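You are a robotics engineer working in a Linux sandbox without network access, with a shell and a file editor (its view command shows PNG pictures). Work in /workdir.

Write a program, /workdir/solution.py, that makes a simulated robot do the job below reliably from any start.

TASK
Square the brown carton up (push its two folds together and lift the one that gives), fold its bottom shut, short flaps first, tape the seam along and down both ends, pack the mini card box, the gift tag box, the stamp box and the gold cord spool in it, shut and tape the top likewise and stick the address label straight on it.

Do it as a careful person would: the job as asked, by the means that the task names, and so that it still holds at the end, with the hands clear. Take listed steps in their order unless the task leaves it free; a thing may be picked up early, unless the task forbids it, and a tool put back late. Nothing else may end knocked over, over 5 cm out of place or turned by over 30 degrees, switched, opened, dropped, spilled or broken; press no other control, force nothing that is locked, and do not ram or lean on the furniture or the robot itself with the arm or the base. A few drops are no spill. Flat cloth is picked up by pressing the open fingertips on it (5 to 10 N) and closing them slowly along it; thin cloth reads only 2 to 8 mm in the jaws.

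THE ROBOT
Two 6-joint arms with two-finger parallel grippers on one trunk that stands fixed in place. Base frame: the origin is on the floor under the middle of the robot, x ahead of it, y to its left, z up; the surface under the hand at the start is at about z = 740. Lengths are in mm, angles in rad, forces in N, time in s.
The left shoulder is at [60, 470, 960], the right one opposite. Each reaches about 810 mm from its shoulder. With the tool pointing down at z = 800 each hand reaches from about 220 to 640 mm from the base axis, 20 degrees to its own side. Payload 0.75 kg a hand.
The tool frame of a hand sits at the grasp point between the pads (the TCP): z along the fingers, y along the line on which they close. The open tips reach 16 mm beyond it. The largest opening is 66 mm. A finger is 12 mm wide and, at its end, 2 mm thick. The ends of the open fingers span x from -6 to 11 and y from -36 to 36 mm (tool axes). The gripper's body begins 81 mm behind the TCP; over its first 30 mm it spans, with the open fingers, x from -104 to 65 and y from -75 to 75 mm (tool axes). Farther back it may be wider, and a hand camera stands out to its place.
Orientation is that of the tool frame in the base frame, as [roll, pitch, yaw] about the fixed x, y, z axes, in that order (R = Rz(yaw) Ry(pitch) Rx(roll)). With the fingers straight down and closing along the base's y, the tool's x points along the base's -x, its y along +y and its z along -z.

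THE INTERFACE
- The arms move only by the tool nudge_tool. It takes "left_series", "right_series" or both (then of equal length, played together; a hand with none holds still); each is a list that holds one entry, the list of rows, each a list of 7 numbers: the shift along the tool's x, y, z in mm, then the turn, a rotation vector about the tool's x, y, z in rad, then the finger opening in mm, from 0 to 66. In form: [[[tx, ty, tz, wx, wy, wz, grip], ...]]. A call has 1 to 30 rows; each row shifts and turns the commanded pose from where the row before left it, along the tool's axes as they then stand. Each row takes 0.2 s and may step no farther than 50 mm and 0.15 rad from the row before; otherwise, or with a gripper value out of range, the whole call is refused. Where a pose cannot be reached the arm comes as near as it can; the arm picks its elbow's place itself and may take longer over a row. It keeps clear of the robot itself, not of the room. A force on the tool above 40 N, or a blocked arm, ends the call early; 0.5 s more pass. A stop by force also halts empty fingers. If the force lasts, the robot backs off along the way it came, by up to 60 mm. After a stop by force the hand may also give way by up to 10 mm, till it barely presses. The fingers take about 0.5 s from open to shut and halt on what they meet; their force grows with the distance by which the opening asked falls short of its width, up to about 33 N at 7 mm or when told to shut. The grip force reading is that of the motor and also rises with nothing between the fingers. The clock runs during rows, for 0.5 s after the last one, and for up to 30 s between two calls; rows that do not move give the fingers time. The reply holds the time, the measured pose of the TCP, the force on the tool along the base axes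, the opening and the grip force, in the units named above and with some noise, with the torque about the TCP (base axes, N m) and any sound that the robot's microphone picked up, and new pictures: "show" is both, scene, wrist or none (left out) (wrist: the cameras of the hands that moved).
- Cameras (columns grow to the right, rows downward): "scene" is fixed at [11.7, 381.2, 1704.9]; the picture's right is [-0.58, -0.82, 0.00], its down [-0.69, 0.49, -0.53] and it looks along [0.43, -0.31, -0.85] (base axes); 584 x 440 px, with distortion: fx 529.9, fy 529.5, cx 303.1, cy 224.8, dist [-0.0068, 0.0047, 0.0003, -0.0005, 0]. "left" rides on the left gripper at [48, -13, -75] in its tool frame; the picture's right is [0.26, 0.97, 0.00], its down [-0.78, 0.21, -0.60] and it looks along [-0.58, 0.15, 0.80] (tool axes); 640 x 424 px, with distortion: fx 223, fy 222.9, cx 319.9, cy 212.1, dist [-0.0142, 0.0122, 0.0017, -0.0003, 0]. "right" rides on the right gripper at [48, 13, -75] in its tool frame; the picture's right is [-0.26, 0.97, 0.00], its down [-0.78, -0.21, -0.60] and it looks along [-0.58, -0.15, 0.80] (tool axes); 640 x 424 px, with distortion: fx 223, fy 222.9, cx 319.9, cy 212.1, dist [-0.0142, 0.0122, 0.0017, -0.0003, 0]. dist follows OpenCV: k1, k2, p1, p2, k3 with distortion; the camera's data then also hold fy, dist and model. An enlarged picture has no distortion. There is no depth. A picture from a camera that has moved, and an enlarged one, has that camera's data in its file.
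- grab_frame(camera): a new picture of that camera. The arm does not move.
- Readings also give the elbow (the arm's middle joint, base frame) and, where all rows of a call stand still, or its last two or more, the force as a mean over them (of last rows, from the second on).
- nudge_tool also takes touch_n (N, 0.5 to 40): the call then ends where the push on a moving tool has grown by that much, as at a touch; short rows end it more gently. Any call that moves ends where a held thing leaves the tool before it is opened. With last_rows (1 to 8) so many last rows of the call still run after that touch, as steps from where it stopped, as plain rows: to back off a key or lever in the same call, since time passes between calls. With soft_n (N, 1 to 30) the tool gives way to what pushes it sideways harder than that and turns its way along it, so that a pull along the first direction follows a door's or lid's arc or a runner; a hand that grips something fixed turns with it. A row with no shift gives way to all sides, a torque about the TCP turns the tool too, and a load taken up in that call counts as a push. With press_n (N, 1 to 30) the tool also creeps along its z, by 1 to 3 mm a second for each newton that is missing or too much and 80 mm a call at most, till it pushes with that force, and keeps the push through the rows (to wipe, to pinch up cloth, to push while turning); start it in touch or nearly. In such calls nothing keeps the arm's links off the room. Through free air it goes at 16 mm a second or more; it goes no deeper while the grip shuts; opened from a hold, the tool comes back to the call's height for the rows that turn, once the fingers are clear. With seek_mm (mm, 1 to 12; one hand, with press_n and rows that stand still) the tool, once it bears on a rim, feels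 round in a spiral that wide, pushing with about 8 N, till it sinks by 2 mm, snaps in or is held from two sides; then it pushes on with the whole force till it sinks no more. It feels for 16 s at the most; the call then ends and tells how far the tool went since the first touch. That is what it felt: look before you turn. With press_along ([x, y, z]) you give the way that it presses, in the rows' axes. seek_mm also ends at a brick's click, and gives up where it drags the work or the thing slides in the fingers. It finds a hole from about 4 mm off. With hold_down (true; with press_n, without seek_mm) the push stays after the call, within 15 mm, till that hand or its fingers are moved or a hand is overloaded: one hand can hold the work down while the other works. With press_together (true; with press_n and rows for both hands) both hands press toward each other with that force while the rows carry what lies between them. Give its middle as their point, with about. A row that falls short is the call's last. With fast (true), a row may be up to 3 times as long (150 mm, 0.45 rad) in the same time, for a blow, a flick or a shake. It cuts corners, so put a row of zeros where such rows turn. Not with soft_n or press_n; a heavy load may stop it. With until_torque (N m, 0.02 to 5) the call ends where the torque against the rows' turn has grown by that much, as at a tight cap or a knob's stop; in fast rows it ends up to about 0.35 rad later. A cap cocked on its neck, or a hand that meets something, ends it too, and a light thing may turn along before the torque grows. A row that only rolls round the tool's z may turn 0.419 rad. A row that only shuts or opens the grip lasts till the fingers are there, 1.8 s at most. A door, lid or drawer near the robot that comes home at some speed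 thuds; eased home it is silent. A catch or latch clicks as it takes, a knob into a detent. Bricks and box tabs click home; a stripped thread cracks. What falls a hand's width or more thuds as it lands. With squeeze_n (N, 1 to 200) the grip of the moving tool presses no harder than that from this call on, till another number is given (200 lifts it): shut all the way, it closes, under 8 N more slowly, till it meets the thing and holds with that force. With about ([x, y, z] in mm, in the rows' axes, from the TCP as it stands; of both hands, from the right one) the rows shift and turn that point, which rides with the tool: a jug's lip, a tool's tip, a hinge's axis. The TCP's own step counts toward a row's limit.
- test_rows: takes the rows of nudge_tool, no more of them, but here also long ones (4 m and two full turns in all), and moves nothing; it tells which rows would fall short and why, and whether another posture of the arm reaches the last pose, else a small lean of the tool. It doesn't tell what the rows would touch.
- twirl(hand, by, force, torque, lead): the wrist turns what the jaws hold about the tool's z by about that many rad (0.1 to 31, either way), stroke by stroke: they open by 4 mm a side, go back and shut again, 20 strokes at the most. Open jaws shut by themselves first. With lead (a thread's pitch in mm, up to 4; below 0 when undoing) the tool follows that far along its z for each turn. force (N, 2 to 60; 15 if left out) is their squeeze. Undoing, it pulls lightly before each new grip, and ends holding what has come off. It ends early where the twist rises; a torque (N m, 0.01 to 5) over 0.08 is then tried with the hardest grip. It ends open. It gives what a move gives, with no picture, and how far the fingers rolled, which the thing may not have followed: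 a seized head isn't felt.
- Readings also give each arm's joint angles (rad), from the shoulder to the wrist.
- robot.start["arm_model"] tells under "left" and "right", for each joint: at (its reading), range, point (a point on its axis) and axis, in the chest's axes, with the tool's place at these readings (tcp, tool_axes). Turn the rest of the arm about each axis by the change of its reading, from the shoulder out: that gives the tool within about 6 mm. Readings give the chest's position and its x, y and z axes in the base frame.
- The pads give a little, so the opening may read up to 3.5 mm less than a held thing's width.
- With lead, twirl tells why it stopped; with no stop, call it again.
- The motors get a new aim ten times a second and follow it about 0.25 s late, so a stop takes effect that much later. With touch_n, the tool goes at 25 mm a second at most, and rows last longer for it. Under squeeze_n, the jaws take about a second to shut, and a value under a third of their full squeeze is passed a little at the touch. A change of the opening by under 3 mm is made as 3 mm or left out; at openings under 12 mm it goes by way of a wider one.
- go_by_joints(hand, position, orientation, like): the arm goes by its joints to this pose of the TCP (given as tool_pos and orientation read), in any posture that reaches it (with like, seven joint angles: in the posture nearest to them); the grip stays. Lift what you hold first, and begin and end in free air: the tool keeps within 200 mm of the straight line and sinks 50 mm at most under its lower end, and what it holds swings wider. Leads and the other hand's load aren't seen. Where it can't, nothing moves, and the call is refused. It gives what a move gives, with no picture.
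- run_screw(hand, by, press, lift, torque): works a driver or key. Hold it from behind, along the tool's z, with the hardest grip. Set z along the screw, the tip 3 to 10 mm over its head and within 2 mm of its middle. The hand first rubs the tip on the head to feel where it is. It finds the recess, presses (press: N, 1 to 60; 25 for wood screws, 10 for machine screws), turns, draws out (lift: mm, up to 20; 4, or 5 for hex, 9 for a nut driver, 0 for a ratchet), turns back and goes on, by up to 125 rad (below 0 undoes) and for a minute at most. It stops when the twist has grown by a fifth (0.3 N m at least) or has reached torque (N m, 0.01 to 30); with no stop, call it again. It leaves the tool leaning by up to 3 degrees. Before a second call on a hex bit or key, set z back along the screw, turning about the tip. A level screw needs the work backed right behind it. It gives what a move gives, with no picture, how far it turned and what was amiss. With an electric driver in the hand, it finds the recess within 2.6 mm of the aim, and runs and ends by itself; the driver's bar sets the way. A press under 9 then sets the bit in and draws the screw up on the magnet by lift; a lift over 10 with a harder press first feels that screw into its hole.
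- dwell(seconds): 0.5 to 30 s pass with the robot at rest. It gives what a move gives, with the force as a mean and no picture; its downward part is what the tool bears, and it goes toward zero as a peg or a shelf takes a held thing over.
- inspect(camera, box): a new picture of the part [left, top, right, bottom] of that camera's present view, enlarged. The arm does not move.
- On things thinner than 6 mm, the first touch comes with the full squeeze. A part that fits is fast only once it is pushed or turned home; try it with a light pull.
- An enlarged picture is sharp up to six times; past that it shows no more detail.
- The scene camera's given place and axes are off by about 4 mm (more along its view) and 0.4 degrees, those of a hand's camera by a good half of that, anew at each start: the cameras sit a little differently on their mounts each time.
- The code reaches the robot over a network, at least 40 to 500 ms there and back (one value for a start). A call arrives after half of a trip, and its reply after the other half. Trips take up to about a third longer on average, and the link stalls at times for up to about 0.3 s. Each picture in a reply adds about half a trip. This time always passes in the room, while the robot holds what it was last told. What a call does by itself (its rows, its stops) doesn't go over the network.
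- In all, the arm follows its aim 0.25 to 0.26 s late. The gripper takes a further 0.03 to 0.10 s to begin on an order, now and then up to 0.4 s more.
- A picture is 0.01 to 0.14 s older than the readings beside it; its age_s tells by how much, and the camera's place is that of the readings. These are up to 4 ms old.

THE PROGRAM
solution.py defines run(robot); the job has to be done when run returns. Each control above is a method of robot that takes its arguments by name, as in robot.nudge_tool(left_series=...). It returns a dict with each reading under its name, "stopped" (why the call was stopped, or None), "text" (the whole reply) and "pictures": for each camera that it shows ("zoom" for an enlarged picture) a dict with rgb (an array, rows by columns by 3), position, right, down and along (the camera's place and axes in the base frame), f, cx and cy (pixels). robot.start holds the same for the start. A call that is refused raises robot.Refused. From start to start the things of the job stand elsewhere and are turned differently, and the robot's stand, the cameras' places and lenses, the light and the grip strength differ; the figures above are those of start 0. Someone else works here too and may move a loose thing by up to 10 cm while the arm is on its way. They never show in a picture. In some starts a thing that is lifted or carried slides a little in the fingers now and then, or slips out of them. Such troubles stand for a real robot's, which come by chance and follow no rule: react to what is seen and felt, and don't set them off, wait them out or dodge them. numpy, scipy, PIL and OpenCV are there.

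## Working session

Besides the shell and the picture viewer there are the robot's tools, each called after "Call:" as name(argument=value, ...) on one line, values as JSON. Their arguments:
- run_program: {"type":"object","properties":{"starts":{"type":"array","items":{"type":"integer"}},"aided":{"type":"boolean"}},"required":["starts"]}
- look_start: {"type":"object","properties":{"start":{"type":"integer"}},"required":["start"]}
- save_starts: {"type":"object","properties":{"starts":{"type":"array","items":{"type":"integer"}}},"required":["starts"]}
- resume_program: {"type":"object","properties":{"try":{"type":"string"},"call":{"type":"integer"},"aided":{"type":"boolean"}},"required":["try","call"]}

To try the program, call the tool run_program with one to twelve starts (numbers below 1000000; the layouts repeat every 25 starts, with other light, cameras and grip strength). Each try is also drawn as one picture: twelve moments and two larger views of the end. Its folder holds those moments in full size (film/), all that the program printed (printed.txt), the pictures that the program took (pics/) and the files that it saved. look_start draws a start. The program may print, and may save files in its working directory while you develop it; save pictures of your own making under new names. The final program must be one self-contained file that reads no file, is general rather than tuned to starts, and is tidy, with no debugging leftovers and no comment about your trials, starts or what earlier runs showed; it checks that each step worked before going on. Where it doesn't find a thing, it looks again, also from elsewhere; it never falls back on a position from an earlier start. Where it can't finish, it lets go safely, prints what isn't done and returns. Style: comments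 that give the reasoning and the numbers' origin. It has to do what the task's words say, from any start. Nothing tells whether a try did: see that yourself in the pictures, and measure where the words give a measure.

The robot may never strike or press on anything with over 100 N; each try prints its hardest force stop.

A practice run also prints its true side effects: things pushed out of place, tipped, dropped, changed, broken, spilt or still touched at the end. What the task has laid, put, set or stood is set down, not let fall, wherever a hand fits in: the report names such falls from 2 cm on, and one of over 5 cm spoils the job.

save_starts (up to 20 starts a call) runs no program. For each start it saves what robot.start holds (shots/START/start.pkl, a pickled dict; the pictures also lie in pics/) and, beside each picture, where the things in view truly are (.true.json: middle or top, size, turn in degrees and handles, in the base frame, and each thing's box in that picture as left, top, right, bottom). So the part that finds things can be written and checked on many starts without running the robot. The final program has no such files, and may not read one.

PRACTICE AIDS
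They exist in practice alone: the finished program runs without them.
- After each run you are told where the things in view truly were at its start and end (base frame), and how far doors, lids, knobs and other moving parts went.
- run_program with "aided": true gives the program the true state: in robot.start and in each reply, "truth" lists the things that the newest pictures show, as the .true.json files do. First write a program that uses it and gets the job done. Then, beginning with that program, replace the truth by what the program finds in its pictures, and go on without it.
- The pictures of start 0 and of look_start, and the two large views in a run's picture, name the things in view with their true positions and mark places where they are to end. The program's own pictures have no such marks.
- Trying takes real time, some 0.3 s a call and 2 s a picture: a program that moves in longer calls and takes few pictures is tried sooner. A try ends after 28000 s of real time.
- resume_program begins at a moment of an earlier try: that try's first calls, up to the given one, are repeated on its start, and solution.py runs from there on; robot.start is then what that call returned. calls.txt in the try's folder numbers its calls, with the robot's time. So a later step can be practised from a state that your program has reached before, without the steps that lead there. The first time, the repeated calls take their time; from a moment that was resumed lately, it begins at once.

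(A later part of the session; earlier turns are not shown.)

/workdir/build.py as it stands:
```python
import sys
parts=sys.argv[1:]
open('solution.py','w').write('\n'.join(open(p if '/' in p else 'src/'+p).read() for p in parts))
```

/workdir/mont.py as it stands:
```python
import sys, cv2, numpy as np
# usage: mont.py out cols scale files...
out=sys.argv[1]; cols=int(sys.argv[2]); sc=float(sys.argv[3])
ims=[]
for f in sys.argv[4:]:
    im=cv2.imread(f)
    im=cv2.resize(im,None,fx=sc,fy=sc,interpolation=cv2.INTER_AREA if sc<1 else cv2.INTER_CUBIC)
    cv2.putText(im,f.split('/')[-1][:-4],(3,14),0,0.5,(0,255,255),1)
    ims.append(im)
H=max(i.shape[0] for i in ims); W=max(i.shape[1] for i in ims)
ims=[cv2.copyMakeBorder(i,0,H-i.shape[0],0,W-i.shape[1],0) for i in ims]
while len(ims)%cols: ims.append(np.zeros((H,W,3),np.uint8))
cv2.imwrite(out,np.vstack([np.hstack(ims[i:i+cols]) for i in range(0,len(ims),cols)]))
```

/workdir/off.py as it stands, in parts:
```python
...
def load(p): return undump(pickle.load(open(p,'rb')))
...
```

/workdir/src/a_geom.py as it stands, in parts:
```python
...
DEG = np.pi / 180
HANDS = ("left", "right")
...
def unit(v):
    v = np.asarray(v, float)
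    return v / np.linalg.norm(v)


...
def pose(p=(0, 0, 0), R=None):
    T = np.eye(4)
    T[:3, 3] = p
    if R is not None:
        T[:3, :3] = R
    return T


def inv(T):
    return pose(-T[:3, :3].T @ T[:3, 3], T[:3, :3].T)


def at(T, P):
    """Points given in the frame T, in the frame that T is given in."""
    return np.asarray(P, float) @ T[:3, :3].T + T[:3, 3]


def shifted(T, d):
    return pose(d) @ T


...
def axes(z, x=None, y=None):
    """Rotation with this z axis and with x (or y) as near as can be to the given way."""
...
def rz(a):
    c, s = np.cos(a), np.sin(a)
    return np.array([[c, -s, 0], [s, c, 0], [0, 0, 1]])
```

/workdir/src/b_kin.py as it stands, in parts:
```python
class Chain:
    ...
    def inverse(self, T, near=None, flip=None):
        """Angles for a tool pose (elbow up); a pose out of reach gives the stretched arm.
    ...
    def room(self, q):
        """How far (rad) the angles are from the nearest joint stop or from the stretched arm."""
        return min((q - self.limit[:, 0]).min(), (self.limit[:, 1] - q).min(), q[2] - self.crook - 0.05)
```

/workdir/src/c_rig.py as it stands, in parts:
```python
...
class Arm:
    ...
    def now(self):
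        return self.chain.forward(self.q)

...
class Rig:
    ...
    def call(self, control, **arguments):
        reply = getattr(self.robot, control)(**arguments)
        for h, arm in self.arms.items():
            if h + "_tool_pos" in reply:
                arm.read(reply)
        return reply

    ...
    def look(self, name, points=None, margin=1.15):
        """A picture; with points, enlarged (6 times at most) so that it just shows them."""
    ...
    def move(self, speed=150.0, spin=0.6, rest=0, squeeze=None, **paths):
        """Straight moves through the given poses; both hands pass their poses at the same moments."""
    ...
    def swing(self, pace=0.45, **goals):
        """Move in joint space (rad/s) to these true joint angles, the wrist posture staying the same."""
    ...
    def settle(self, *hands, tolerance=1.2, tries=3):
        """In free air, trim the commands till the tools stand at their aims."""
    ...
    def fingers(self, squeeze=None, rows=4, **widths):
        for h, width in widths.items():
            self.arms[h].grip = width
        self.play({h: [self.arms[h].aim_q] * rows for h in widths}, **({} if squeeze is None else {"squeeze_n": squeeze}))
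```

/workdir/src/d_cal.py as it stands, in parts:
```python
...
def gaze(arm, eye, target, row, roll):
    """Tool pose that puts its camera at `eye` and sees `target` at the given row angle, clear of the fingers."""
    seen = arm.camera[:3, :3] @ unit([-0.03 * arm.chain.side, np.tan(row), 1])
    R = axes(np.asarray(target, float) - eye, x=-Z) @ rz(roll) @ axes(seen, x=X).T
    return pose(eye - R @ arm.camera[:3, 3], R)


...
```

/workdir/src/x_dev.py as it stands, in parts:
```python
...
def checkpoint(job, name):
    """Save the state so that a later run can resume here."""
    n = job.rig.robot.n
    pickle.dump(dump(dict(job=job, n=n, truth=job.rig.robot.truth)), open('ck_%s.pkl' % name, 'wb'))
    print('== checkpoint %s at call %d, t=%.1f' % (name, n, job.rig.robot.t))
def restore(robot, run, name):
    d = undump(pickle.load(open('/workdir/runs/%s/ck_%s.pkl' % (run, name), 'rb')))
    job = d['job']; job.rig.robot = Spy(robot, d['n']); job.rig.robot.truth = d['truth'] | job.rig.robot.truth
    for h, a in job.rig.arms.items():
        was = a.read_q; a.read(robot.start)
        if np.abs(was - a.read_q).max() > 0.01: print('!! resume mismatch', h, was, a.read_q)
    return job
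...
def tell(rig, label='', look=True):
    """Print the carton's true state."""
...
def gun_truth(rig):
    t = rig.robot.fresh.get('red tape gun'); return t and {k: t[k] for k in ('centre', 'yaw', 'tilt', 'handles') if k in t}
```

Call:
resume_program(try="013_start10", call=48, aided=true)

```text
start 10: the program ran to its end; ended at 72 s after 16 calls; force stops 0; side effects: swap front bottom is still touched; swap right is still touched; picture: runs/014_start10/film.png
truly, at the start (base frame, mm): brown carton middle [498.0, 40.0, 742.0], turned -90.0 degrees; mini card box middle [588.0, 295.0, 761.0], turned -88.0 degrees; brown carton inside top [453.0, 40.0, 823.0], turned -90.0 degrees; gift tag box middle [498.0, 290.0, 758.0], turned -93.0 degrees; stamp box middle [410.0, 338.0, 759.0], turned -86.0 degrees; gold cord spool middle [410.0, 243.0, 761.0], turned 90.0 degrees; address label middle [447.0, -495.0, 815.0], turned -90.0 degrees; goods tray middle [498.0, 295.0, 745.0], turned -90.0 degrees; brown carton back bottom flap middle [407.0, -120.0, 751.0], turned to 0.0 degrees (shut 90.0, open 0.0); brown carton right bottom flap middle [411.0, -150.0, 745.0], turned to -0.0 degrees (shut 90.0, open 0.0); brown carton front bottom flap middle [407.0, 40.0, 742.0], turned to 0.0 degrees (shut 90.0, open 0.0); brown carton left bottom flap middle [411.0, 70.0, 748.0], turned to 0.0 degrees (shut 90.0, open 0.0); brown carton back wall middle [498.0, -120.0, 751.0], turned to 178.0 degrees (shut 90.0, open 0.0); brown carton right wall middle [498.0, -150.0, 745.0], turned to 2.0 degrees (shut 90.0, open 0.0); brown carton left wall middle [498.0, 70.0, 748.0], turned to 2.0 degrees (shut 90.0, open 0.0); brown carton back top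 flap middle [589.0, -120.0, 751.0], turned to 0.0 degrees (shut 90.0, open 0.0)
truly, at the end (base frame, mm): brown carton middle [502.0, 43.0, 742.0], turned -88.0 degrees; mini card box middle [588.0, 295.0, 761.0], turned -88.0 degrees; brown carton inside top [457.0, 42.0, 824.0], turned -88.0 degrees; gift tag box middle [498.0, 290.0, 758.0], turned -93.0 degrees; stamp box middle [410.0, 338.0, 759.0], turned -86.0 degrees; gold cord spool middle [410.0, 243.0, 761.0], turned 90.0 degrees; address label middle [447.0, -495.0, 815.0], turned -90.0 degrees; brown carton front bottom flap middle [411.0, 40.0, 742.0], turned to 0.5 degrees (shut 90.0, open 0.0); brown carton left bottom flap middle [413.0, 76.0, 772.0], turned to 0.1 degrees (shut 90.0, open 0.0); brown carton right wall middle [508.0, -143.0, 769.0], turned to 19.7 degrees (shut 90.0, open 0.0); brown carton right bottom flap middle [421.0, -145.0, 769.0], turned to -0.0 degrees (shut 90.0, open 0.0); brown carton back wall middle [507.0, -107.0, 800.0], turned to 160.3 degrees (shut 90.0, open 0.0); red tape gun middle [522.0, -346.0, 769.0], turned 1.0 degrees; brown carton back bottom flap middle [415.0, -110.0, 799.0], turned to 0.0 degrees (shut 90.0, open 0.0); brown carton right top flap middle [596.0, -139.0, 770.0], turned to -0.0 degrees (shut 90.0, open 0.0); brown carton left wall middle [500.0, 79.0, 773.0], turned to 19.7 degrees (shut 90.0, open 0.0)
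truly, parts that move: brown carton back bottom flap turns from 90 (shut) to 0 (open) degrees: 0 at the start, 0 to 0 on the way, 0 at the end; brown carton right bottom flap turns from 90 (shut) to 0 (open) degrees: -0 at the start, -0 to -0 on the way, -0 at the end; brown carton front bottom flap turns from 90 (shut) to 0 (open) degrees: 0 at the start, 0 to 0.5 on the way, 0.5 at the end; brown carton left bottom flap turns from 90 (shut) to 0 (open) degrees: 0 at the start, 0 to 0.1 on the way, 0.1 at the end; brown carton back wall turns from 90 (shut) to 0 (open) degrees: 178 at the start, 160.3 to 178 on the way, 160.3 at the end; brown carton right wall turns from 90 (shut) to 0 (open) degrees: 2 at the start, 2 to 19.7 on the way, 19.7 at the end; brown carton left wall turns from 90 (shut) to 0 (open) degrees: 2 at the start, 2 to 19.7 on the way, 19.7 at the end; brown carton back top flap turns from 90 (shut) to 0 (open) degrees: 0 at the start, 0 to 0 on the way, 0 at the end
down [50] C [500.0, 38.0, 742.0] yaw -90.0 tilt 0 in [456.0, 38.0, 824.0] lw=2 rw=2 |l d[ 4. -5. 10.] F[-4.  8. 10.] w0 |r d[4. 5. 8.] F[1. 2. 7.] w0
pushed268 [52] C [501.0, 38.0, 742.0] yaw -90.0 tilt 0 in [456.0, 38.0, 824.0] lw=2 rw=2 |l d[ 4. -5. 10.] F[-4.  7. 11.] w0 |r d[ 4. -1.  5.] F[-7. -5.  2.] w0
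pushed260 [54] C [501.0, 40.0, 742.0] yaw -89.0 tilt 0 in [457.0, 39.0, 824.0] lw=2 rw=2 |l d[ 4. -5. 10.] F[-3.  8.  9.] w0 |r d[ 8. -7.  5.] F[-7. -6.  4.] w0
pushed252 [56] C [502.0, 43.0, 742.0] yaw -88.0 tilt 0 in [457.0, 41.0, 823.0] lw=2 rw=2 |l d[ 5. -4. 10.] F[-4.  7. 10.] w0 |r d[ 12. -14.   5.] F[ -6. -10.   2.] w0
th4 [58] C [502.0, 42.0, 742.0] yaw -88.0 tilt 0 in [457.0, 41.0, 823.0] lw=5 rw=5 |l d[ 5. -4. 10.] F[-3.  6. 11.] w0 |r d[ 11. -12.   5.] F[ 8. -1. -8.] w0
th8 [60] C [502.0, 42.0, 742.0] yaw -88.0 tilt 0 in [457.0, 41.0, 824.0] lw=9 rw=9 |l d[ 5. -4. 10.] F[-4.  6. 10.] w0 |r d[ 10. -12.   4.] F[ 9. -3. -8.] w0
th12 [62] C [502.0, 42.0, 742.0] yaw -88.0 tilt 0 in [457.0, 41.0, 824.0] lw=12 rw=12 |l d[ 5. -4. 10.] F[-3.  6.  9.] w0 |r d[ 10. -12.   5.] F[ 7. -2. -7.] w0
th20 [64] C [502.0, 43.0, 742.0] yaw -88.0 tilt 1 in [457.0, 42.0, 824.0] lw=19 rw=19 |l d[ 5. -4. 10.] F[-4.  6. 10.] w0 |r d[ 10. -12.   4.] F[ 0. -6. -6.] w0
== checkpoint th20 at call 64, t=72.1
```

```bash
cd /workdir
cat > src/x_main.py <<'EOF'
class Job: pass
def tip(p,z,x=None,y=None):
    R=axes(z,x=x,y=y); return pose(np.array(p,float)-16*R[:,2],R)
def run(robot):
    job=restore(robot,'014_start10','th20'); rig=job.rig
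    C=pose([502,43,740],rz(-88*DEG))
    zl=unit([0.75,-0.25,-1]); zr=unit([0.3,0.6,-1])
    L=lambda x,y,z:tip(at(C,[x,y,z]),zl,y=X)
    R=lambda x,z,zz=zr:tip(at(C,[x,-10,z]),zz,x=-X)
    arc=lambda th,r=150:(110+r*np.cos(th*DEG),-2+r*np.sin(th*DEG))
    for th in (12,4):
        rig.move(right=R(*arc(th,160)),speed=30,rest=2); tell(rig,'back%d'%th)
    rig.move(right=R(285,5),speed=30,rest=2); tell(rig,'free')
    rig.call('dwell',seconds=5); tell(rig,'later')
    z2=unit([0.3,1,-0.9])
    rig.move(right=R(275,5,z2),speed=30,rest=2); tell(rig,'again')
    rig.move(right=R(255,3,z2),speed=30,rest=2); tell(rig,'again')
    for top in (35,):
        rig.move(right=[R(*arc(th,145),z2) for th in range(5,top+1,5)],speed=40,rest=2); tell(rig,'th%d'%top)
        rig.move(right=[R(*arc(th,150),z2) for th in range(top,4,-5)],speed=40,rest=2); tell(rig,'back')
    rig.move(right=[R(*arc(th,145),z2) for th in range(5,36,5)],speed=40,rest=2); tell(rig,'th35')
    checkpoint(job,'th35')
EOF
python3 build.py a_geom.py b_kin.py c_rig.py d_cal.py x_dev.py x_main.py
```

```text
(no output)
```

Call:
resume_program(try="014_start10", call=64, aided=true)

```text
start 10: the program ran to its end; ended at 98 s after 18 calls; force stops 0; side effects: swap front bottom is still touched; picture: runs/015_start10/film.png
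truly, at the start (base frame, mm): brown carton middle [498.0, 40.0, 742.0], turned -90.0 degrees; mini card box middle [588.0, 295.0, 761.0], turned -88.0 degrees; brown carton inside top [453.0, 40.0, 823.0], turned -90.0 degrees; gift tag box middle [498.0, 290.0, 758.0], turned -93.0 degrees; stamp box middle [410.0, 338.0, 759.0], turned -86.0 degrees; gold cord spool middle [410.0, 243.0, 761.0], turned 90.0 degrees; address label middle [447.0, -495.0, 815.0], turned -90.0 degrees; goods tray middle [498.0, 295.0, 745.0], turned -90.0 degrees; brown carton back bottom flap middle [407.0, -120.0, 751.0], turned to 0.0 degrees (shut 90.0, open 0.0); brown carton right bottom flap middle [411.0, -150.0, 745.0], turned to -0.0 degrees (shut 90.0, open 0.0); brown carton front bottom flap middle [407.0, 40.0, 742.0], turned to 0.0 degrees (shut 90.0, open 0.0); brown carton left bottom flap middle [411.0, 70.0, 748.0], turned to 0.0 degrees (shut 90.0, open 0.0); brown carton back wall middle [498.0, -120.0, 751.0], turned to 178.0 degrees (shut 90.0, open 0.0); brown carton right wall middle [498.0, -150.0, 745.0], turned to 2.0 degrees (shut 90.0, open 0.0); brown carton left wall middle [498.0, 70.0, 748.0], turned to 2.0 degrees (shut 90.0, open 0.0); brown carton back top flap middle [589.0, -120.0, 751.0], turned to 0.0 degrees (shut 90.0, open 0.0)
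truly, at the end (base frame, mm): mini card box middle [588.0, 295.0, 761.0], turned -88.0 degrees; brown carton inside top [458.0, 43.0, 824.0], turned -87.0 degrees; gift tag box middle [498.0, 290.0, 758.0], turned -93.0 degrees; stamp box middle [410.0, 338.0, 759.0], turned -86.0 degrees; gold cord spool middle [410.0, 243.0, 761.0], turned 90.0 degrees; address label middle [447.0, -495.0, 815.0], turned -90.0 degrees; brown carton front bottom flap middle [411.0, 41.0, 742.0], turned to -0.0 degrees (shut 90.0, open 0.0); brown carton left bottom flap middle [414.0, 71.0, 748.0], turned to 0.1 degrees (shut 90.0, open 0.0); brown carton right wall middle [511.0, -145.0, 745.0], turned to 2.0 degrees (shut 90.0, open 0.0); brown carton back wall middle [510.0, -115.0, 751.0], turned to 178.0 degrees (shut 90.0, open 0.0); brown carton right bottom flap middle [424.0, -149.0, 745.0], turned to -0.0 degrees (shut 90.0, open 0.0); brown carton back bottom flap middle [419.0, -119.0, 751.0], turned to 0.0 degrees (shut 90.0, open 0.0); brown carton left wall middle [501.0, 75.0, 748.0], turned to 2.0 degrees (shut 90.0, open 0.0); brown carton back top flap middle [601.0, -110.0, 751.0], turned to 0.0 degrees (shut 90.0, open 0.0); red tape gun middle [522.0, -354.0, 769.0], turned 4.0 degrees; brown carton front top flap middle [594.0, 49.0, 742.0], turned to 0.0 degrees (shut 90.0, open 0.0)
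truly, parts that move: brown carton back bottom flap turns from 90 (shut) to 0 (open) degrees: 0 at the start, 0 to 0 on the way, 0 at the end; brown carton right bottom flap turns from 90 (shut) to 0 (open) degrees: -0 at the start, -0 to -0 on the way, -0 at the end; brown carton front bottom flap turns from 90 (shut) to 0 (open) degrees: 0 at the start, 0 to 0.5 on the way, -0 at the end; brown carton left bottom flap turns from 90 (shut) to 0 (open) degrees: 0 at the start, 0 to 0.1 on the way, 0.1 at the end; brown carton back wall turns from 90 (shut) to 0 (open) degrees: 178 at the start, 160.3 to 178 on the way, 178 at the end; brown carton right wall turns from 90 (shut) to 0 (open) degrees: 2 at the start, 2 to 19.7 on the way, 2 at the end; brown carton left wall turns from 90 (shut) to 0 (open) degrees: 2 at the start, 2 to 19.7 on the way, 2 at the end; brown carton back top flap turns from 90 (shut) to 0 (open) degrees: 0 at the start, 0 to 0 on the way, 0 at the end
back12 [66] in [458.0, 43.0, 824.0] lw=14 rw=14 |l d[ 6. -3. 11.] F[-2.  6.  9.] w0 |r d[2. 3. 6.] F[-8. -2.  2.] w0
back4 [68] in [458.0, 43.0, 824.0] lw=7 rw=7 |l d[ 6. -3. 11.] F[-2.  6.  9.] w0 |r d[5. 2. 8.] F[-7. -3.  4.] w0
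free [70] in [458.0, 43.0, 824.0] lw=3 rw=3 |l d[ 6. -3. 11.] F[-3.  6. 10.] w0 |r d[4. 6. 8.] F[1. 2. 4.] w0
later [72] in [458.0, 43.0, 824.0] lw=3 rw=3 |l d[ 6. -3. 11.] F[-2.  6.  9.] w0 |r d[4. 6. 8.] F[1. 2. 2.] w0
again [74] in [458.0, 43.0, 824.0] lw=2 rw=2 |l d[ 6. -3.  9.] F[-3.  5.  9.] w0 |r d[ 5.  7. 10.] F[-5.  0.  5.] w0
again [76] in [458.0, 43.0, 824.0] lw=2 rw=2 |l d[ 6. -3.  9.] F[-2.  6.  9.] w0 |r d[ 4.  5. 10.] F[-7. -3.  5.] w0
th35 [78] in [458.0, 43.0, 824.0] lw=2 rw=2 |l d[ 6. -3.  9.] F[-3.  5.  9.] w0 |r d[4. 4. 9.] F[ 1. -1. -6.] w0
back [80] in [458.0, 43.0, 824.0] lw=2 rw=2 |l d[ 6. -4. 10.] F[-2.  5. 10.] w0 |r d[ 5.  7. 11.] F[-7. -1.  4.] w0
th35 [82] in [458.0, 43.0, 824.0] lw=2 rw=2 |l d[ 6. -4. 10.] F[-2.  6.  9.] w0 |r d[ 3.  1. 11.] F[-2. -1. -6.] w0
== checkpoint th35 at call 82, t=98.2
```

```bash
cd /workdir && cat > src/x_main.py <<'EOF'
class Job: pass
def tip(p,z,x=None,y=None):
    R=axes(z,x=x,y=y); return pose(np.array(p,float)-16*R[:,2],R)
def run(robot):
    job=restore(robot,'014_start10','th20'); rig=job.rig
    C=pose([502,43,740],rz(-88*DEG))
    zl=unit([0.75,-0.25,-1]); zr=unit([0.3,0.6,-1])
    L=lambda x,y,z:tip(at(C,[x,y,z]),zl,y=X)
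    R=lambda x,z,zz=zr:tip(at(C,[x,-10,z]),zz,x=-X)
    arc=lambda th,r=146:(110+r*np.cos(th*DEG),-2+r*np.sin(th*DEG))
    cur=20
    for top in (40,60,80,95,110):
        rig.move(right=[R(*arc(th)) for th in range(cur+5,top+1,5)],speed=40,rest=2); tell(rig,'th%d'%top)
        if top==60: checkpoint(job,'th60')
        cur=top-15
        rig.move(right=[R(*arc(th)) for th in range(top-5,cur-1,-5)],speed=40,rest=2); tell(rig,'  back%d'%cur)
    rig.move(right=[R(*arc(th)) for th in range(90,59,-5)],speed=40,rest=2); tell(rig,'  back60')
    checkpoint(job,'open')
EOF
python3 build.py a_geom.py b_kin.py c_rig.py d_cal.py x_dev.py x_main.py
```

```text
(no output)
```

Call:
resume_program(try="014_start10", call=64, aided=true)

```text
start 10: the program ran to its end; ended at 105 s after 22 calls; force stops 0; side effects: none; picture: runs/016_start10/film.png
truly, at the start (base frame, mm): brown carton middle [498.0, 40.0, 742.0], turned -90.0 degrees; mini card box middle [588.0, 295.0, 761.0], turned -88.0 degrees; brown carton inside top [453.0, 40.0, 823.0], turned -90.0 degrees; gift tag box middle [498.0, 290.0, 758.0], turned -93.0 degrees; stamp box middle [410.0, 338.0, 759.0], turned -86.0 degrees; gold cord spool middle [410.0, 243.0, 761.0], turned 90.0 degrees; address label middle [447.0, -495.0, 815.0], turned -90.0 degrees; goods tray middle [498.0, 295.0, 745.0], turned -90.0 degrees; brown carton back bottom flap middle [407.0, -120.0, 751.0], turned to 0.0 degrees (shut 90.0, open 0.0); brown carton right bottom flap middle [411.0, -150.0, 745.0], turned to -0.0 degrees (shut 90.0, open 0.0); brown carton front bottom flap middle [407.0, 40.0, 742.0], turned to 0.0 degrees (shut 90.0, open 0.0); brown carton left bottom flap middle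 [411.0, 70.0, 748.0], turned to 0.0 degrees (shut 90.0, open 0.0); brown carton back wall middle [498.0, -120.0, 751.0], turned to 178.0 degrees (shut 90.0, open 0.0); brown carton right wall middle [498.0, -150.0, 745.0], turned to 2.0 degrees (shut 90.0, open 0.0); brown carton left wall middle [498.0, 70.0, 748.0], turned to 2.0 degrees (shut 90.0, open 0.0); brown carton back top flap middle [589.0, -120.0, 751.0], turned to 0.0 degrees (shut 90.0, open 0.0)
truly, at the end (base frame, mm): brown carton middle [505.0, 62.0, 742.0], turned -82.0 degrees; mini card box middle [588.0, 295.0, 761.0], turned -88.0 degrees; brown carton inside top [461.0, 57.0, 824.0], turned -82.0 degrees; gift tag box middle [498.0, 290.0, 758.0], turned -93.0 degrees; stamp box middle [410.0, 338.0, 759.0], turned -86.0 degrees; gold cord spool middle [410.0, 243.0, 761.0], turned 90.0 degrees; address label middle [447.0, -495.0, 815.0], turned -90.0 degrees; brown carton front bottom flap middle [415.0, 50.0, 742.0], turned to -0.0 degrees (shut 90.0, open 0.0); brown carton left bottom flap middle [414.0, 83.0, 761.0], turned to 0.8 degrees (shut 90.0, open 0.0); brown carton back wall middle [526.0, -93.0, 777.0], turned to 168.6 degrees (shut 90.0, open 0.0); brown carton back bottom flap middle [435.0, -105.0, 776.0], turned to 1.3 degrees (shut 90.0, open 0.0); brown carton right wall middle [530.0, -125.0, 758.0], turned to 11.4 degrees (shut 90.0, open 0.0); brown carton right bottom flap middle [443.0, -136.0, 757.0], turned to -0.5 degrees (shut 90.0, open 0.0); brown carton left wall middle [501.0, 94.0, 761.0], turned to 11.4 degrees (shut 90.0, open 0.0); brown carton back top flap middle [616.0, -81.0, 777.0], turned to 0.0 degrees (shut 90.0, open 0.0); brown carton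 right top flap middle [617.0, -113.0, 758.0], turned to -0.0 degrees (shut 90.0, open 0.0)
truly, parts that move: brown carton back bottom flap turns from 90 (shut) to 0 (open) degrees: 0 at the start, 0 to 6.6 on the way, 1.3 at the end; brown carton right bottom flap turns from 90 (shut) to 0 (open) degrees: -0 at the start, -2.6 to -0 on the way, -0.5 at the end; brown carton front bottom flap turns from 90 (shut) to 0 (open) degrees: 0 at the start, -2 to 0.5 on the way, -0 at the end; brown carton left bottom flap turns from 90 (shut) to 0 (open) degrees: 0 at the start, 0 to 5.3 on the way, 0.8 at the end; brown carton back wall turns from 90 (shut) to 0 (open) degrees: 178 at the start, 134.5 to 178 on the way, 168.6 at the end; brown carton right wall turns from 90 (shut) to 0 (open) degrees: 2 at the start, 2 to 45.5 on the way, 11.4 at the end; brown carton left wall turns from 90 (shut) to 0 (open) degrees: 2 at the start, 2 to 45.5 on the way, 11.4 at the end; brown carton back top flap turns from 90 (shut) to 0 (open) degrees: 0 at the start, 0 to 0 on the way, 0 at the end
th40 [66] C [503.0, 49.0, 742.0] yaw -86.0 tilt 0 in [458.0, 46.0, 823.0] lw=40 rw=40 |l d[ 8. -2. 11.] F[-3.  6.  9.] w0 |r d[ 9. -7.  8.] F[-2. -4. -5.] w0
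  back25 [68] C [503.0, 50.0, 742.0] yaw -86.0 tilt 0 in [458.0, 46.0, 824.0] lw=27 rw=27 |l d[ 8. -2. 11.] F[-2.  7.  9.] w0 |r d[10. -5. 11.] F[ 3. -2.  5.] w0
th60 [70] C [506.0, 55.0, 748.0] yaw -84.0 tilt 2 in [461.0, 52.0, 830.0] Kbf=6 fbf=-2 lbf=5 lw=45 rbf=-2 rw=45 |l d[12. -1. 14.] F[-3.  9. 12.] w0 |r d[ 19. -28.   1.] F[ -0. -11.  -9.] w0
== checkpoint th60 at call 70, t=81.2
  back45 [72] C [504.0, 56.0, 742.0] yaw -84.0 tilt 0 in [460.0, 52.0, 824.0] Kbf=3 lbf=2 lw=44 rbf=-1 rw=44 |l d[ 9. -3. 10.] F[-2.  4.  8.] w0 |r d[ 6. -2.  9.] F[4. 1. 2.] w0
th80 [74] C [505.0, 62.0, 742.0] yaw -82.0 tilt 0 in [461.0, 57.0, 824.0] Kbf=1 lbf=0 lw=11 rw=11 |l d[ 8. -2.  7.] F[-1.  2.  4.] w0 |r d[ 4.  0. 14.] F[-10.  -7.  -0.] w0
  back65 [76] C [505.0, 62.0, 742.0] yaw -82.0 tilt 0 in [461.0, 57.0, 824.0] Kbf=1 lbf=0 lw=11 rw=11 |l d[ 8. -2.  7.] F[-1.  2.  5.] w0 |r d[ 4.  4. 12.] F[10.  6. -2.] w0
th95 [78] C [505.0, 62.0, 742.0] yaw -82.0 tilt 0 in [461.0, 57.0, 824.0] Kbf=1 lbf=0 lw=11 rw=11 |l d[ 8. -2.  7.] F[-1.  3.  5.] w0 |r d[ 4.  2. 15.] F[-8. -7. -0.] w0
  back80 [80] C [505.0, 62.0, 742.0] yaw -82.0 tilt 0 in [461.0, 57.0, 824.0] Kbf=1 lbf=0 lw=11 rw=11 |l d[ 8. -2.  7.] F[-0.  2.  5.] w0 |r d[ 3.  2. 13.] F[ 9.  7. -3.] w0
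th110 [82] C [505.0, 62.0, 742.0] yaw -82.0 tilt 0 in [461.0, 57.0, 824.0] Kbf=1 lbf=0 lw=11 rw=11 |l d[ 8. -2.  7.] F[-1.  3.  6.] w0 |r d[ 4.  4. 17.] F[-10.  -9.  -0.] w0
  back95 [84] C [505.0, 62.0, 742.0] yaw -82.0 tilt 0 in [461.0, 57.0, 824.0] Kbf=1 lbf=0 lw=11 rw=11 |l d[ 8. -2.  7.] F[-0.  4.  6.] w0 |r d[ 2.  5. 14.] F[11.  9. -2.] w0
  back60 [86] C [505.0, 62.0, 742.0] yaw -82.0 tilt 0 in [461.0, 57.0, 824.0] Kbf=1 lbf=0 lw=11 rw=11 |l d[ 8. -2.  7.] F[-0.  4.  5.] w0 |r d[ 3.  4. 11.] F[10.  6. -2.] w0
== checkpoint open at call 86, t=105.2
```

```bash
cd /workdir
cat > src/x_main.py <<'EOF'
class Job: pass
def tip(p,z,x=None,y=None):
    R=axes(z,x=x,y=y); return pose(np.array(p,float)-16*R[:,2],R)
def run(robot):
    job=restore(robot,'008_start10','cal'); rig=job.rig
    def go(**k): rig.swing(**{h:rig.arms[h].chain.inverse(T,flip=False) for h,T in k.items()}); rig.settle(*k)
    rig.left.grip=rig.right.grip=0
    C=pose([498,40,740],rz(-90*DEG))
    # close looks at both folds from a low angle
    for h,x,s in (('left',-110,-1),('right',270,1)):
        arm=rig.arms[h]; tgt=at(C,[x,-128,5]); eye=at(C,[x+s*20,-200,60])
        best=None
        for roll in range(-180,180,20):
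            T=gaze(arm,eye,tgt,-30*DEG,roll*DEG); q=arm.chain.inverse(T,flip=False)
            low=at(T,[[0,0,16],[0,75,-80],[0,-75,-80],[-115,0,-120],[66,0,-80]])[:,2].min()
            sc=min(arm.chain.room(q)*100,low-760)
            if best is None or sc>best[0]: best=(sc,roll,q,low)
        print(h,best)
    for name,zl,zr in (('a',[0.3,0.15,-1],[0.3,0.2,-1]),):
        L=lambda x,z,y=0:tip(at(C,[x,-68+y,z]),zl,x=-X)
        R=lambda x,z,y=0:tip(at(C,[x,-68+y,z]),zr,x=-X)
        go(left=L(-125,60),right=R(285,60))
        rig.move(left=L(-122,12),right=R(280,12)); rig.settle(*HANDS)
        for h in HANDS: rig.look(h,[rig.arms[h].now[:3,3]+d for d in (-np.ones(3)*40,np.ones(3)*40)])
        rig.move(left=L(-122,-1),right=R(280,0),speed=30,rest=2); tell(rig,name+' down')
        for d in (10,20,30):
            rig.move(left=L(-107+d,-3,-0.6*d),right=R(269-d,0,-0.4*d),speed=25,rest=2); tell(rig,'deeper%d'%d)
        for h in HANDS: rig.look(h,[rig.arms[h].now[:3,3]+d for d in (-np.ones(3)*40,np.ones(3)*40)])
        for u in (10,25,40):
            rig.move(right=R(269-d,u,-0.4*d),speed=25,rest=2); tell(rig,'up%d'%u)
EOF
python3 build.py a_geom.py b_kin.py c_rig.py d_cal.py x_dev.py x_main.py
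```

```text
(no output)
```

Call:
resume_program(try="008_start10", call=31, aided=true)

```text
start 10: the program ran to its end; ended at 67 s after 26 calls; force stops 0; side effects: swap left bottom is still touched; swap back bottom is still touched; picture: runs/017_start10/film.png
truly, at the start (base frame, mm): brown carton middle [498.0, 40.0, 742.0], turned -90.0 degrees; mini card box middle [588.0, 295.0, 761.0], turned -88.0 degrees; brown carton inside top [453.0, 40.0, 823.0], turned -90.0 degrees; gift tag box middle [498.0, 290.0, 758.0], turned -93.0 degrees; stamp box middle [410.0, 338.0, 759.0], turned -86.0 degrees; gold cord spool middle [410.0, 243.0, 761.0], turned 90.0 degrees; address label middle [447.0, -495.0, 815.0], turned -90.0 degrees; goods tray middle [498.0, 295.0, 745.0], turned -90.0 degrees; brown carton back bottom flap middle [407.0, -120.0, 751.0], turned to 0.0 degrees (shut 90.0, open 0.0); brown carton right bottom flap middle [411.0, -150.0, 745.0], turned to -0.0 degrees (shut 90.0, open 0.0); brown carton front bottom flap middle [407.0, 40.0, 742.0], turned to 0.0 degrees (shut 90.0, open 0.0); brown carton left bottom flap middle [411.0, 70.0, 748.0], turned to 0.0 degrees (shut 90.0, open 0.0); brown carton back wall middle [498.0, -120.0, 751.0], turned to 178.0 degrees (shut 90.0, open 0.0); brown carton right wall middle [498.0, -150.0, 745.0], turned to 2.0 degrees (shut 90.0, open 0.0); brown carton left wall middle [498.0, 70.0, 748.0], turned to 2.0 degrees (shut 90.0, open 0.0); brown carton back top flap middle [589.0, -120.0, 751.0], turned to 0.0 degrees (shut 90.0, open 0.0)
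truly, at the end (base frame, mm): brown carton middle [501.0, 39.0, 752.0], turned -91.0 degrees; mini card box middle [588.0, 295.0, 761.0], turned -88.0 degrees; brown carton inside top [456.0, 47.0, 833.0], turned -91.0 degrees; gift tag box middle [498.0, 290.0, 758.0], turned -93.0 degrees; stamp box middle [410.0, 338.0, 759.0], turned -86.0 degrees; gold cord spool middle [410.0, 243.0, 761.0], turned 90.0 degrees; address label middle [447.0, -495.0, 815.0], turned -90.0 degrees; brown carton left bottom flap middle [413.0, 70.0, 756.0], turned to 0.5 degrees (shut 90.0, open 0.0); brown carton right bottom flap middle [411.0, -149.0, 773.0], turned to -0.1 degrees (shut 90.0, open 0.0); brown carton left wall middle [501.0, 70.0, 756.0], turned to 2.0 degrees (shut 90.0, open 0.0); brown carton front bottom flap middle [409.0, 40.0, 752.0], turned to -0.2 degrees (shut 90.0, open 0.0); brown carton back bottom flap middle [408.0, -118.0, 776.0], turned to 0.5 degrees (shut 90.0, open 0.0); brown carton right wall middle [499.0, -150.0, 773.0], turned to 2.0 degrees (shut 90.0, open 0.0); brown carton back wall middle [499.0, -119.0, 777.0], turned to 178.0 degrees (shut 90.0, open 0.0); goods tray middle [498.0, 295.0, 745.0], turned -90.0 degrees; red tape gun middle [523.0, -345.0, 769.0], turned 0.0 degrees
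truly, parts that move: brown carton back bottom flap turns from 90 (shut) to 0 (open) degrees: 0 at the start, 0 to 0.5 on the way, 0.5 at the end; brown carton right bottom flap turns from 90 (shut) to 0 (open) degrees: -0 at the start, -0.1 to -0 on the way, -0.1 at the end; brown carton front bottom flap turns from 90 (shut) to 0 (open) degrees: 0 at the start, -0.2 to 0 on the way, -0.2 at the end; brown carton left bottom flap turns from 90 (shut) to 0 (open) degrees: 0 at the start, 0 to 0.5 on the way, 0.5 at the end; brown carton back wall turns from 90 (shut) to 0 (open) degrees: 178 at the start, 178 to 178 on the way, 178 at the end; brown carton right wall turns from 90 (shut) to 0 (open) degrees: 2 at the start, 2 to 2 on the way, 2 at the end; brown carton left wall turns from 90 (shut) to 0 (open) degrees: 2 at the start, 2 to 2 on the way, 2 at the end; brown carton back top flap turns from 90 (shut) to 0 (open) degrees: 0 at the start, 0 to 0 on the way, 0 at the end
left (np.float64(13.906427391725742), 20, array([-1.02,  0.54,  2.12,  1.83,  0.57, -2.1 ]), np.float64(773.9064273917257))
right (np.float64(13.211149187601336), -20, array([ 0.88,  0.45,  2.37, -2.22,  0.6 ,  2.41]), np.float64(773.2111491876013))
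a down [43] C [498.0, 40.0, 742.0] yaw -90.0 tilt 0 in [453.0, 40.0, 823.0] lw=2 rw=2 |l d[ 2. -4.  7.] F[-1.  2.  3.] w0 |r d[1. 1. 1.] F[-4. -2.  3.] w0
deeper10 [45] C [501.0, 39.0, 742.0] yaw -90.0 tilt 0 in [456.0, 39.0, 823.0] lw=2 rw=2 |l d[10. 11.  7.] F[-6. 13.  8.] w0 |r d[  6. -13.   1.] F[ -7. -11.   8.] w0
deeper20 [47] C [501.0, 39.0, 742.0] yaw -90.0 tilt 0 in [457.0, 39.0, 823.0] lw=2 rw=2 |l d[16. 21.  6.] F[-8. 19. 12.] w0 |r d[ 10. -23.   1.] F[ -5. -16.  10.] w0
deeper30 [49] C [501.0, 39.0, 742.0] yaw -90.0 tilt 0 in [457.0, 39.0, 823.0] lw=2 rw=2 |l d[22. 31.  7.] F[-6. 22. 10.] w0 |r d[ 14. -33.   1.] F[-10. -24.  13.] w0
up10 [53] C [501.0, 38.0, 742.0] yaw -91.0 tilt 0 in [456.0, 39.0, 824.0] lw=2 rw=2 |l d[22. 31.  6.] F[-6. 24. 10.] w0 |r d[ 11. -33.  -7.] F[  2. -15.  -7.] w0
up25 [55] C [501.0, 39.0, 747.0] yaw -90.0 tilt 3 in [456.0, 43.0, 829.0] lw=2 rw=2 |l d[22. 31.  6.] F[-7. 23. 10.] w0 |r d[ 12. -32.  -5.] F[  4. -13.  -6.] w0
up40 [57] C [501.0, 39.0, 752.0] yaw -91.0 tilt 5 in [456.0, 47.0, 833.0] lw=2 rw=2 |l d[22. 32.  6.] F[-6. 23. 11.] w0 |r d[ 11. -30.  -3.] F[ -2. -15.  -5.] w0
```

```bash
cd /workdir
cat > src/x_main.py <<'EOF'
class Job: pass
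def tip(p,z,x=None,y=None):
    R=axes(z,x=x,y=y); return pose(np.array(p,float)-16*R[:,2],R)
def gunpose(p,eps,t=-X):
    a=np.cross(Z,t); return pose(p,axes(a,x=-(np.cos(eps*DEG)*t+np.sin(eps*DEG)*Z)))
def run(robot):
    job=restore(robot,'008_start10','cal'); rig=job.rig
    def go(**k): rig.swing(**{h:rig.arms[h].chain.inverse(T,rig.arms[h].aim_q) for h,T in k.items()}); rig.settle(*k)
    G=pose([523+142,-345-48.5,770])
    tilt=20*DEG
    H=pose([-188,31,0],axes([np.sin(tilt),0,-np.cos(tilt)],x=-X))   # tool in gun frame
    job.H=H
    rig.right.grip=50
    go(right=G@H@pose([0,0,-80]))
    rig.move(right=G@H@pose([0,0,-25])); rig.settle('right')
    rig.move(right=G@H,speed=60); rig.settle('right'); tell(rig,'at'); print(gun_truth(rig))
    rig.look('right')
    rig.fingers(right=0,squeeze=200); rig.call('dwell',seconds=1); tell(rig,'shut'); print(gun_truth(rig), rig.robot.last['right_gripper_force'])
    rig.move(right=shifted(G@H,[0,0,60]),speed=50,rest=2); tell(rig,'lifted'); print(gun_truth(rig))
    rig.look('right')
    rig.move(right=shifted(G@H,[0,0,200]),speed=100,rest=2); tell(rig,'lifted'); print(gun_truth(rig))
    T=gunpose([520,-100,900],45)@H
    print(rig.right.q/DEG, rig.right.chain.inverse(T,rig.right.q)/DEG)
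    rig.move(right=T,rest=2); tell(rig,'turned'); print(gun_truth(rig))
    rig.look('right')
    checkpoint(job,'gun')
    Gn=rig.right.now@inv(H); tgt=Gn[:3,3]
    for eye in ([520,120,900],[400,80,830]):
        go(left=gaze(rig.left,np.array(eye,float),tgt,-30*DEG,180*DEG if 0 else 0))
        rig.look('left',[tgt-45,tgt+45])
    rig.look('scene',[tgt-150,tgt+150])
EOF
python3 build.py a_geom.py b_kin.py c_rig.py d_cal.py x_dev.py x_main.py
cat > t1.py <<'EOF'
from off import *
job=load('runs/008_start10/ck_cal.pkl')['job']; rig=job.rig
for eye in ([520,120,900],[400,80,830]):
    T=gaze(rig.left,np.array(eye,float),np.array([520,-100,900.]),-30*DEG,0); print(T, rig.left.chain.inverse(T,rig.left.q)/DEG)
EOF
python3 t1.py
```

```text
[[  0.     1.    -0.01 532.36]
 [  0.12  -0.01  -0.99  39.07]
 [ -0.99  -0.    -0.12 938.82]
 [  0.     0.     0.     1.  ]] [-26.16  49.26  70.24 -96.89  64.16 119.46]
[[  0.11   0.84   0.54 446.37]
 [ -0.16   0.55  -0.82  32.73]
 [ -0.98   0.     0.19 891.85]
 [  0.     0.     0.     1.  ]] [-44.48  46.49 107.51  12.33 -75.57  -5.41]
```

Call:
resume_program(try="008_start10", call=31, aided=true)

```text
start 10: the program crashed; ended at 57 s after 13 calls; force stops 0; side effects: swap gun is still touched; picture: runs/018_start10/film.png
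truly, at the start (base frame, mm): brown carton middle [498.0, 40.0, 742.0], turned -90.0 degrees; mini card box middle [588.0, 295.0, 761.0], turned -88.0 degrees; brown carton inside top [453.0, 40.0, 823.0], turned -90.0 degrees; gift tag box middle [498.0, 290.0, 758.0], turned -93.0 degrees; stamp box middle [410.0, 338.0, 759.0], turned -86.0 degrees; gold cord spool middle [410.0, 243.0, 761.0], turned 90.0 degrees; address label middle [447.0, -495.0, 815.0], turned -90.0 degrees; goods tray middle [498.0, 295.0, 745.0], turned -90.0 degrees; brown carton back bottom flap middle [407.0, -120.0, 751.0], turned to 0.0 degrees (shut 90.0, open 0.0); brown carton right bottom flap middle [411.0, -150.0, 745.0], turned to -0.0 degrees (shut 90.0, open 0.0); brown carton front bottom flap middle [407.0, 40.0, 742.0], turned to 0.0 degrees (shut 90.0, open 0.0); brown carton left bottom flap middle [411.0, 70.0, 748.0], turned to 0.0 degrees (shut 90.0, open 0.0); brown carton back wall middle [498.0, -120.0, 751.0], turned to 178.0 degrees (shut 90.0, open 0.0); brown carton right wall middle [498.0, -150.0, 745.0], turned to 2.0 degrees (shut 90.0, open 0.0); brown carton left wall middle [498.0, 70.0, 748.0], turned to 2.0 degrees (shut 90.0, open 0.0); brown carton back top flap middle [589.0, -120.0, 751.0], turned to 0.0 degrees (shut 90.0, open 0.0)
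truly, at the end (base frame, mm): brown carton middle [498.0, 40.0, 742.0], turned -90.0 degrees; mini card box middle [588.0, 295.0, 761.0], turned -88.0 degrees; brown carton inside top [453.0, 40.0, 823.0], turned -90.0 degrees; gift tag box middle [498.0, 290.0, 758.0], turned -93.0 degrees; stamp box middle [410.0, 338.0, 759.0], turned -86.0 degrees; gold cord spool middle [410.0, 243.0, 761.0], turned 90.0 degrees; address label middle [447.0, -495.0, 815.0], turned -90.0 degrees; red tape gun middle [523.0, -345.0, 769.0], turned 0.0 degrees; label feeder middle [473.0, -495.0, 777.0], turned -90.0 degrees; brown carton right wall middle [498.0, -150.0, 745.0], turned to 2.0 degrees (shut 90.0, open 0.0); brown carton right top flap middle [585.0, -150.0, 745.0], turned to -0.0 degrees (shut 90.0, open 0.0); brown carton back wall middle [498.0, -120.0, 751.0], turned to 178.0 degrees (shut 90.0, open 0.0); brown carton back bottom flap middle [407.0, -120.0, 751.0], turned to 0.0 degrees (shut 90.0, open 0.0); brown carton back top flap middle [589.0, -120.0, 751.0], turned to 0.0 degrees (shut 90.0, open 0.0); shirt basket middle [683.0, -668.0, 765.0], turned -90.0 degrees; red t-shirt middle [688.0, -668.0, 779.0], its own corners (two of the hem, then the upper outer ends) [[674.0, -635.0, 746.0], [660.0, -658.0, 746.0], [705.0, -744.0, 745.0], [621.0, -569.0, 745.0]], the middle of its top edge [718.0, -617.0, 745.0], 20% lying open
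truly, parts that move: brown carton back bottom flap turns from 90 (shut) to 0 (open) degrees: 0 at the start, 0 to 0 on the way, 0 at the end; brown carton right bottom flap turns from 90 (shut) to 0 (open) degrees: -0 at the start, -0 to -0 on the way, -0 at the end; brown carton front bottom flap turns from 90 (shut) to 0 (open) degrees: 0 at the start, 0 to 0 on the way, 0 at the end; brown carton left bottom flap turns from 90 (shut) to 0 (open) degrees: 0 at the start, 0 to 0 on the way, 0 at the end; brown carton back wall turns from 90 (shut) to 0 (open) degrees: 178 at the start, 178 to 178 on the way, 178 at the end; brown carton right wall turns from 90 (shut) to 0 (open) degrees: 2 at the start, 2 to 2 on the way, 2 at the end; brown carton left wall turns from 90 (shut) to 0 (open) degrees: 2 at the start, 2 to 2 on the way, 2 at the end; brown carton back top flap turns from 90 (shut) to 0 (open) degrees: 0 at the start, 0 to 0 on the way, 0 at the end
at [40] C [498.0, 40.0, 742.0] yaw -90.0 tilt 0 in [453.0, 40.0, 823.0] rw=2 |l d[-0. -0.  1.] F[-4.  1. -4.] w66 |r d[-0.  1.  1.] F[-7. -1.  3.] w50
{'centre': [523.0, -345.0, 769.0], 'yaw': 0.0, 'tilt': 0, 'handles': [[429.0, -362.0, 769.0]]}
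shut [44] C [498.0, 40.0, 742.0] yaw -90.0 tilt 0 in [453.0, 40.0, 823.0] rw=2 |l d[-0. -0.  1.] F[-4.  1. -4.] w66 |r d[0. 1. 1.] F[-8. -2.  2.] w22
Traceback (most recent call last):
  File "solution.py", line 683, in run
    rig.fingers(right=0,squeeze=200); rig.call('dwell',seconds=1); tell(rig,'shut'); print(gun_truth(rig), rig.robot.last['right_gripper_force'])
                                                                                                           ~~~~~~~~~~~~~~^^^^^^^^^^^^^^^^^^^^^^^
KeyError: 'right_gripper_force'
```

```bash
cd /workdir && sed -i "s/, rig.robot.last\['right_gripper_force'\])/)/" src/x_main.py && python3 build.py a_geom.py b_kin.py c_rig.py d_cal.py x_dev.py x_main.py
```

```text
(no output)
```

Call:
resume_program(try="008_start10", call=31, aided=true)

```text
start 10: the program ran to its end; ended at 84 s after 34 calls; force stops 0; side effects: swap gun is still touched; picture: runs/019_start10/film.png
truly, at the start (base frame, mm): brown carton middle [498.0, 40.0, 742.0], turned -90.0 degrees; mini card box middle [588.0, 295.0, 761.0], turned -88.0 degrees; brown carton inside top [453.0, 40.0, 823.0], turned -90.0 degrees; gift tag box middle [498.0, 290.0, 758.0], turned -93.0 degrees; stamp box middle [410.0, 338.0, 759.0], turned -86.0 degrees; gold cord spool middle [410.0, 243.0, 761.0], turned 90.0 degrees; address label middle [447.0, -495.0, 815.0], turned -90.0 degrees; goods tray middle [498.0, 295.0, 745.0], turned -90.0 degrees; brown carton back bottom flap middle [407.0, -120.0, 751.0], turned to 0.0 degrees (shut 90.0, open 0.0); brown carton right bottom flap middle [411.0, -150.0, 745.0], turned to -0.0 degrees (shut 90.0, open 0.0); brown carton front bottom flap middle [407.0,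 40.0, 742.0], turned to 0.0 degrees (shut 90.0, open 0.0); brown carton left bottom flap middle [411.0, 70.0, 748.0], turned to 0.0 degrees (shut 90.0, open 0.0); brown carton back wall middle [498.0, -120.0, 751.0], turned to 178.0 degrees (shut 90.0, open 0.0); brown carton right wall middle [498.0, -150.0, 745.0], turned to 2.0 degrees (shut 90.0, open 0.0); brown carton left wall middle [498.0, 70.0, 748.0], turned to 2.0 degrees (shut 90.0, open 0.0); brown carton back top flap middle [589.0, -120.0, 751.0], turned to 0.0 degrees (shut 90.0, open 0.0)
truly, at the end (base frame, mm): brown carton middle [498.0, 40.0, 742.0], turned -90.0 degrees; mini card box middle [588.0, 295.0, 761.0], turned -88.0 degrees; brown carton inside top [453.0, 40.0, 823.0], turned -90.0 degrees; gift tag box middle [498.0, 290.0, 758.0], turned -93.0 degrees; stamp box middle [410.0, 338.0, 759.0], turned -86.0 degrees; gold cord spool middle [410.0, 243.0, 761.0], turned 90.0 degrees; address label middle [447.0, -495.0, 815.0], turned -90.0 degrees; red tape gun middle [446.0, -72.0, 1034.0], turned 31.0 degrees; brown carton left bottom flap middle [411.0, 70.0, 748.0], turned to 0.0 degrees (shut 90.0, open 0.0); brown carton front bottom flap middle [407.0, 40.0, 742.0], turned to 0.0 degrees (shut 90.0, open 0.0); brown carton left wall middle [498.0, 70.0, 748.0], turned to 2.0 degrees (shut 90.0, open 0.0); brown carton left top flap middle [585.0, 70.0, 748.0], turned to 0.0 degrees (shut 90.0, open 0.0); brown carton front top flap middle [589.0, 40.0, 742.0], turned to 0.0 degrees (shut 90.0, open 0.0); brown carton back bottom flap middle [407.0, -120.0, 751.0], turned to 0.0 degrees (shut 90.0, open 0.0); brown carton back wall middle [498.0, -120.0, 751.0], turned to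 178.0 degrees (shut 90.0, open 0.0); brown carton right bottom flap middle [411.0, -150.0, 745.0], turned to -0.0 degrees (shut 90.0, open 0.0)
truly, parts that move: brown carton back bottom flap turns from 90 (shut) to 0 (open) degrees: 0 at the start, 0 to 0 on the way, 0 at the end; brown carton right bottom flap turns from 90 (shut) to 0 (open) degrees: -0 at the start, -0 to -0 on the way, -0 at the end; brown carton front bottom flap turns from 90 (shut) to 0 (open) degrees: 0 at the start, 0 to 0 on the way, 0 at the end; brown carton left bottom flap turns from 90 (shut) to 0 (open) degrees: 0 at the start, 0 to 0 on the way, 0 at the end; brown carton back wall turns from 90 (shut) to 0 (open) degrees: 178 at the start, 178 to 178 on the way, 178 at the end; brown carton right wall turns from 90 (shut) to 0 (open) degrees: 2 at the start, 2 to 2 on the way, 2 at the end; brown carton left wall turns from 90 (shut) to 0 (open) degrees: 2 at the start, 2 to 2 on the way, 2 at the end; brown carton back top flap turns from 90 (shut) to 0 (open) degrees: 0 at the start, 0 to 0 on the way, 0 at the end
at [42] C [498.0, 40.0, 742.0] yaw -90.0 tilt 0 in [453.0, 40.0, 823.0] rw=2 |l d[-0. -0.  1.] F[-5.  1. -3.] w66 |r d[ 1. -0.  0.] F[-5. -2.  2.] w50
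{'centre': [523.0, -345.0, 769.0], 'yaw': 0.0, 'tilt': 0, 'handles': [[429.0, -362.0, 769.0]]}
shut [46] C [498.0, 40.0, 742.0] yaw -90.0 tilt 0 in [453.0, 40.0, 823.0] rw=2 |l d[-0. -0.  1.] F[-4.  2. -3.] w66 |r d[ 2. -1.  0.] F[-6. -2.  2.] w22
{'centre': [523.0, -347.0, 769.0], 'yaw': 0.0, 'tilt': 0, 'handles': [[430.0, -364.0, 769.0]]}
lifted [48] C [498.0, 40.0, 742.0] yaw -90.0 tilt 0 in [453.0, 40.0, 823.0] rw=2 |l d[-0. -0.  1.] F[-4.  1. -3.] w66 |r d[-3. -2. -6.] F[ -1.   1. -10.] w22
{'centre': [517.0, -350.0, 808.0], 'yaw': -1.0, 'tilt': 16, 'handles': [[427.0, -366.0, 834.0]]}
lifted [51] C [498.0, 40.0, 742.0] yaw -90.0 tilt 0 in [453.0, 40.0, 823.0] rw=2 |l d[-0. -0.  1.] F[-4.  0. -2.] w66 |r d[-1. -3. -6.] F[  1.   1. -10.] w22
{'centre': [518.0, -351.0, 942.0], 'yaw': -2.0, 'tilt': 23, 'handles': [[432.0, -366.0, 979.0]]}
[ 16.83   4.59 105.23  -7.36  52.07  21.11] [ 31.27   6.09 113.65 101.23  43.7   14.59]
turned [53] C [498.0, 40.0, 742.0] yaw -90.0 tilt 0 lw=2 rw=2 |l d[-0. -0.  1.] F[-4.  1. -2.] w66 |r d[ 0. -1.  3.] F[ 1. -1.  1.] w22
{'centre': [451.0, -76.0, 1037.0], 'yaw': 30.0, 'tilt': 106, 'handles': [[377.0, -112.0, 1084.0]]}
== checkpoint gun at call 54, t=68.4
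   [call 63] left hand out of reach, approached as far as the arm can: row 1 (row 1: joint 6 at its end (1 is at the shoulder); short by 4.0 mm and 0.017 rad)
```

```bash
cd /workdir && ls runs/019_start10/pics | tr '\n' ' '; python3 mont.py v/a.png 2 1 $(ls runs/019_start10/pics/*right.png|tail -3) $(ls runs/019_start10/pics/*zoom.png|tail -3)
```

```text
038_scene.json 038_scene.png 051_scene.json 051_scene.png 052_right.json 052_right.png 055_scene.json 055_scene.png 057_scene.json 057_scene.png 058_right.json 058_right.png 060_scene.json 060_scene.png 062_scene.json 062_scene.png 063_right.json 063_right.png 069_zoom.json 069_zoom.png 075_zoom.json 075_zoom.png 076_zoom.json 076_zoom.png 
```

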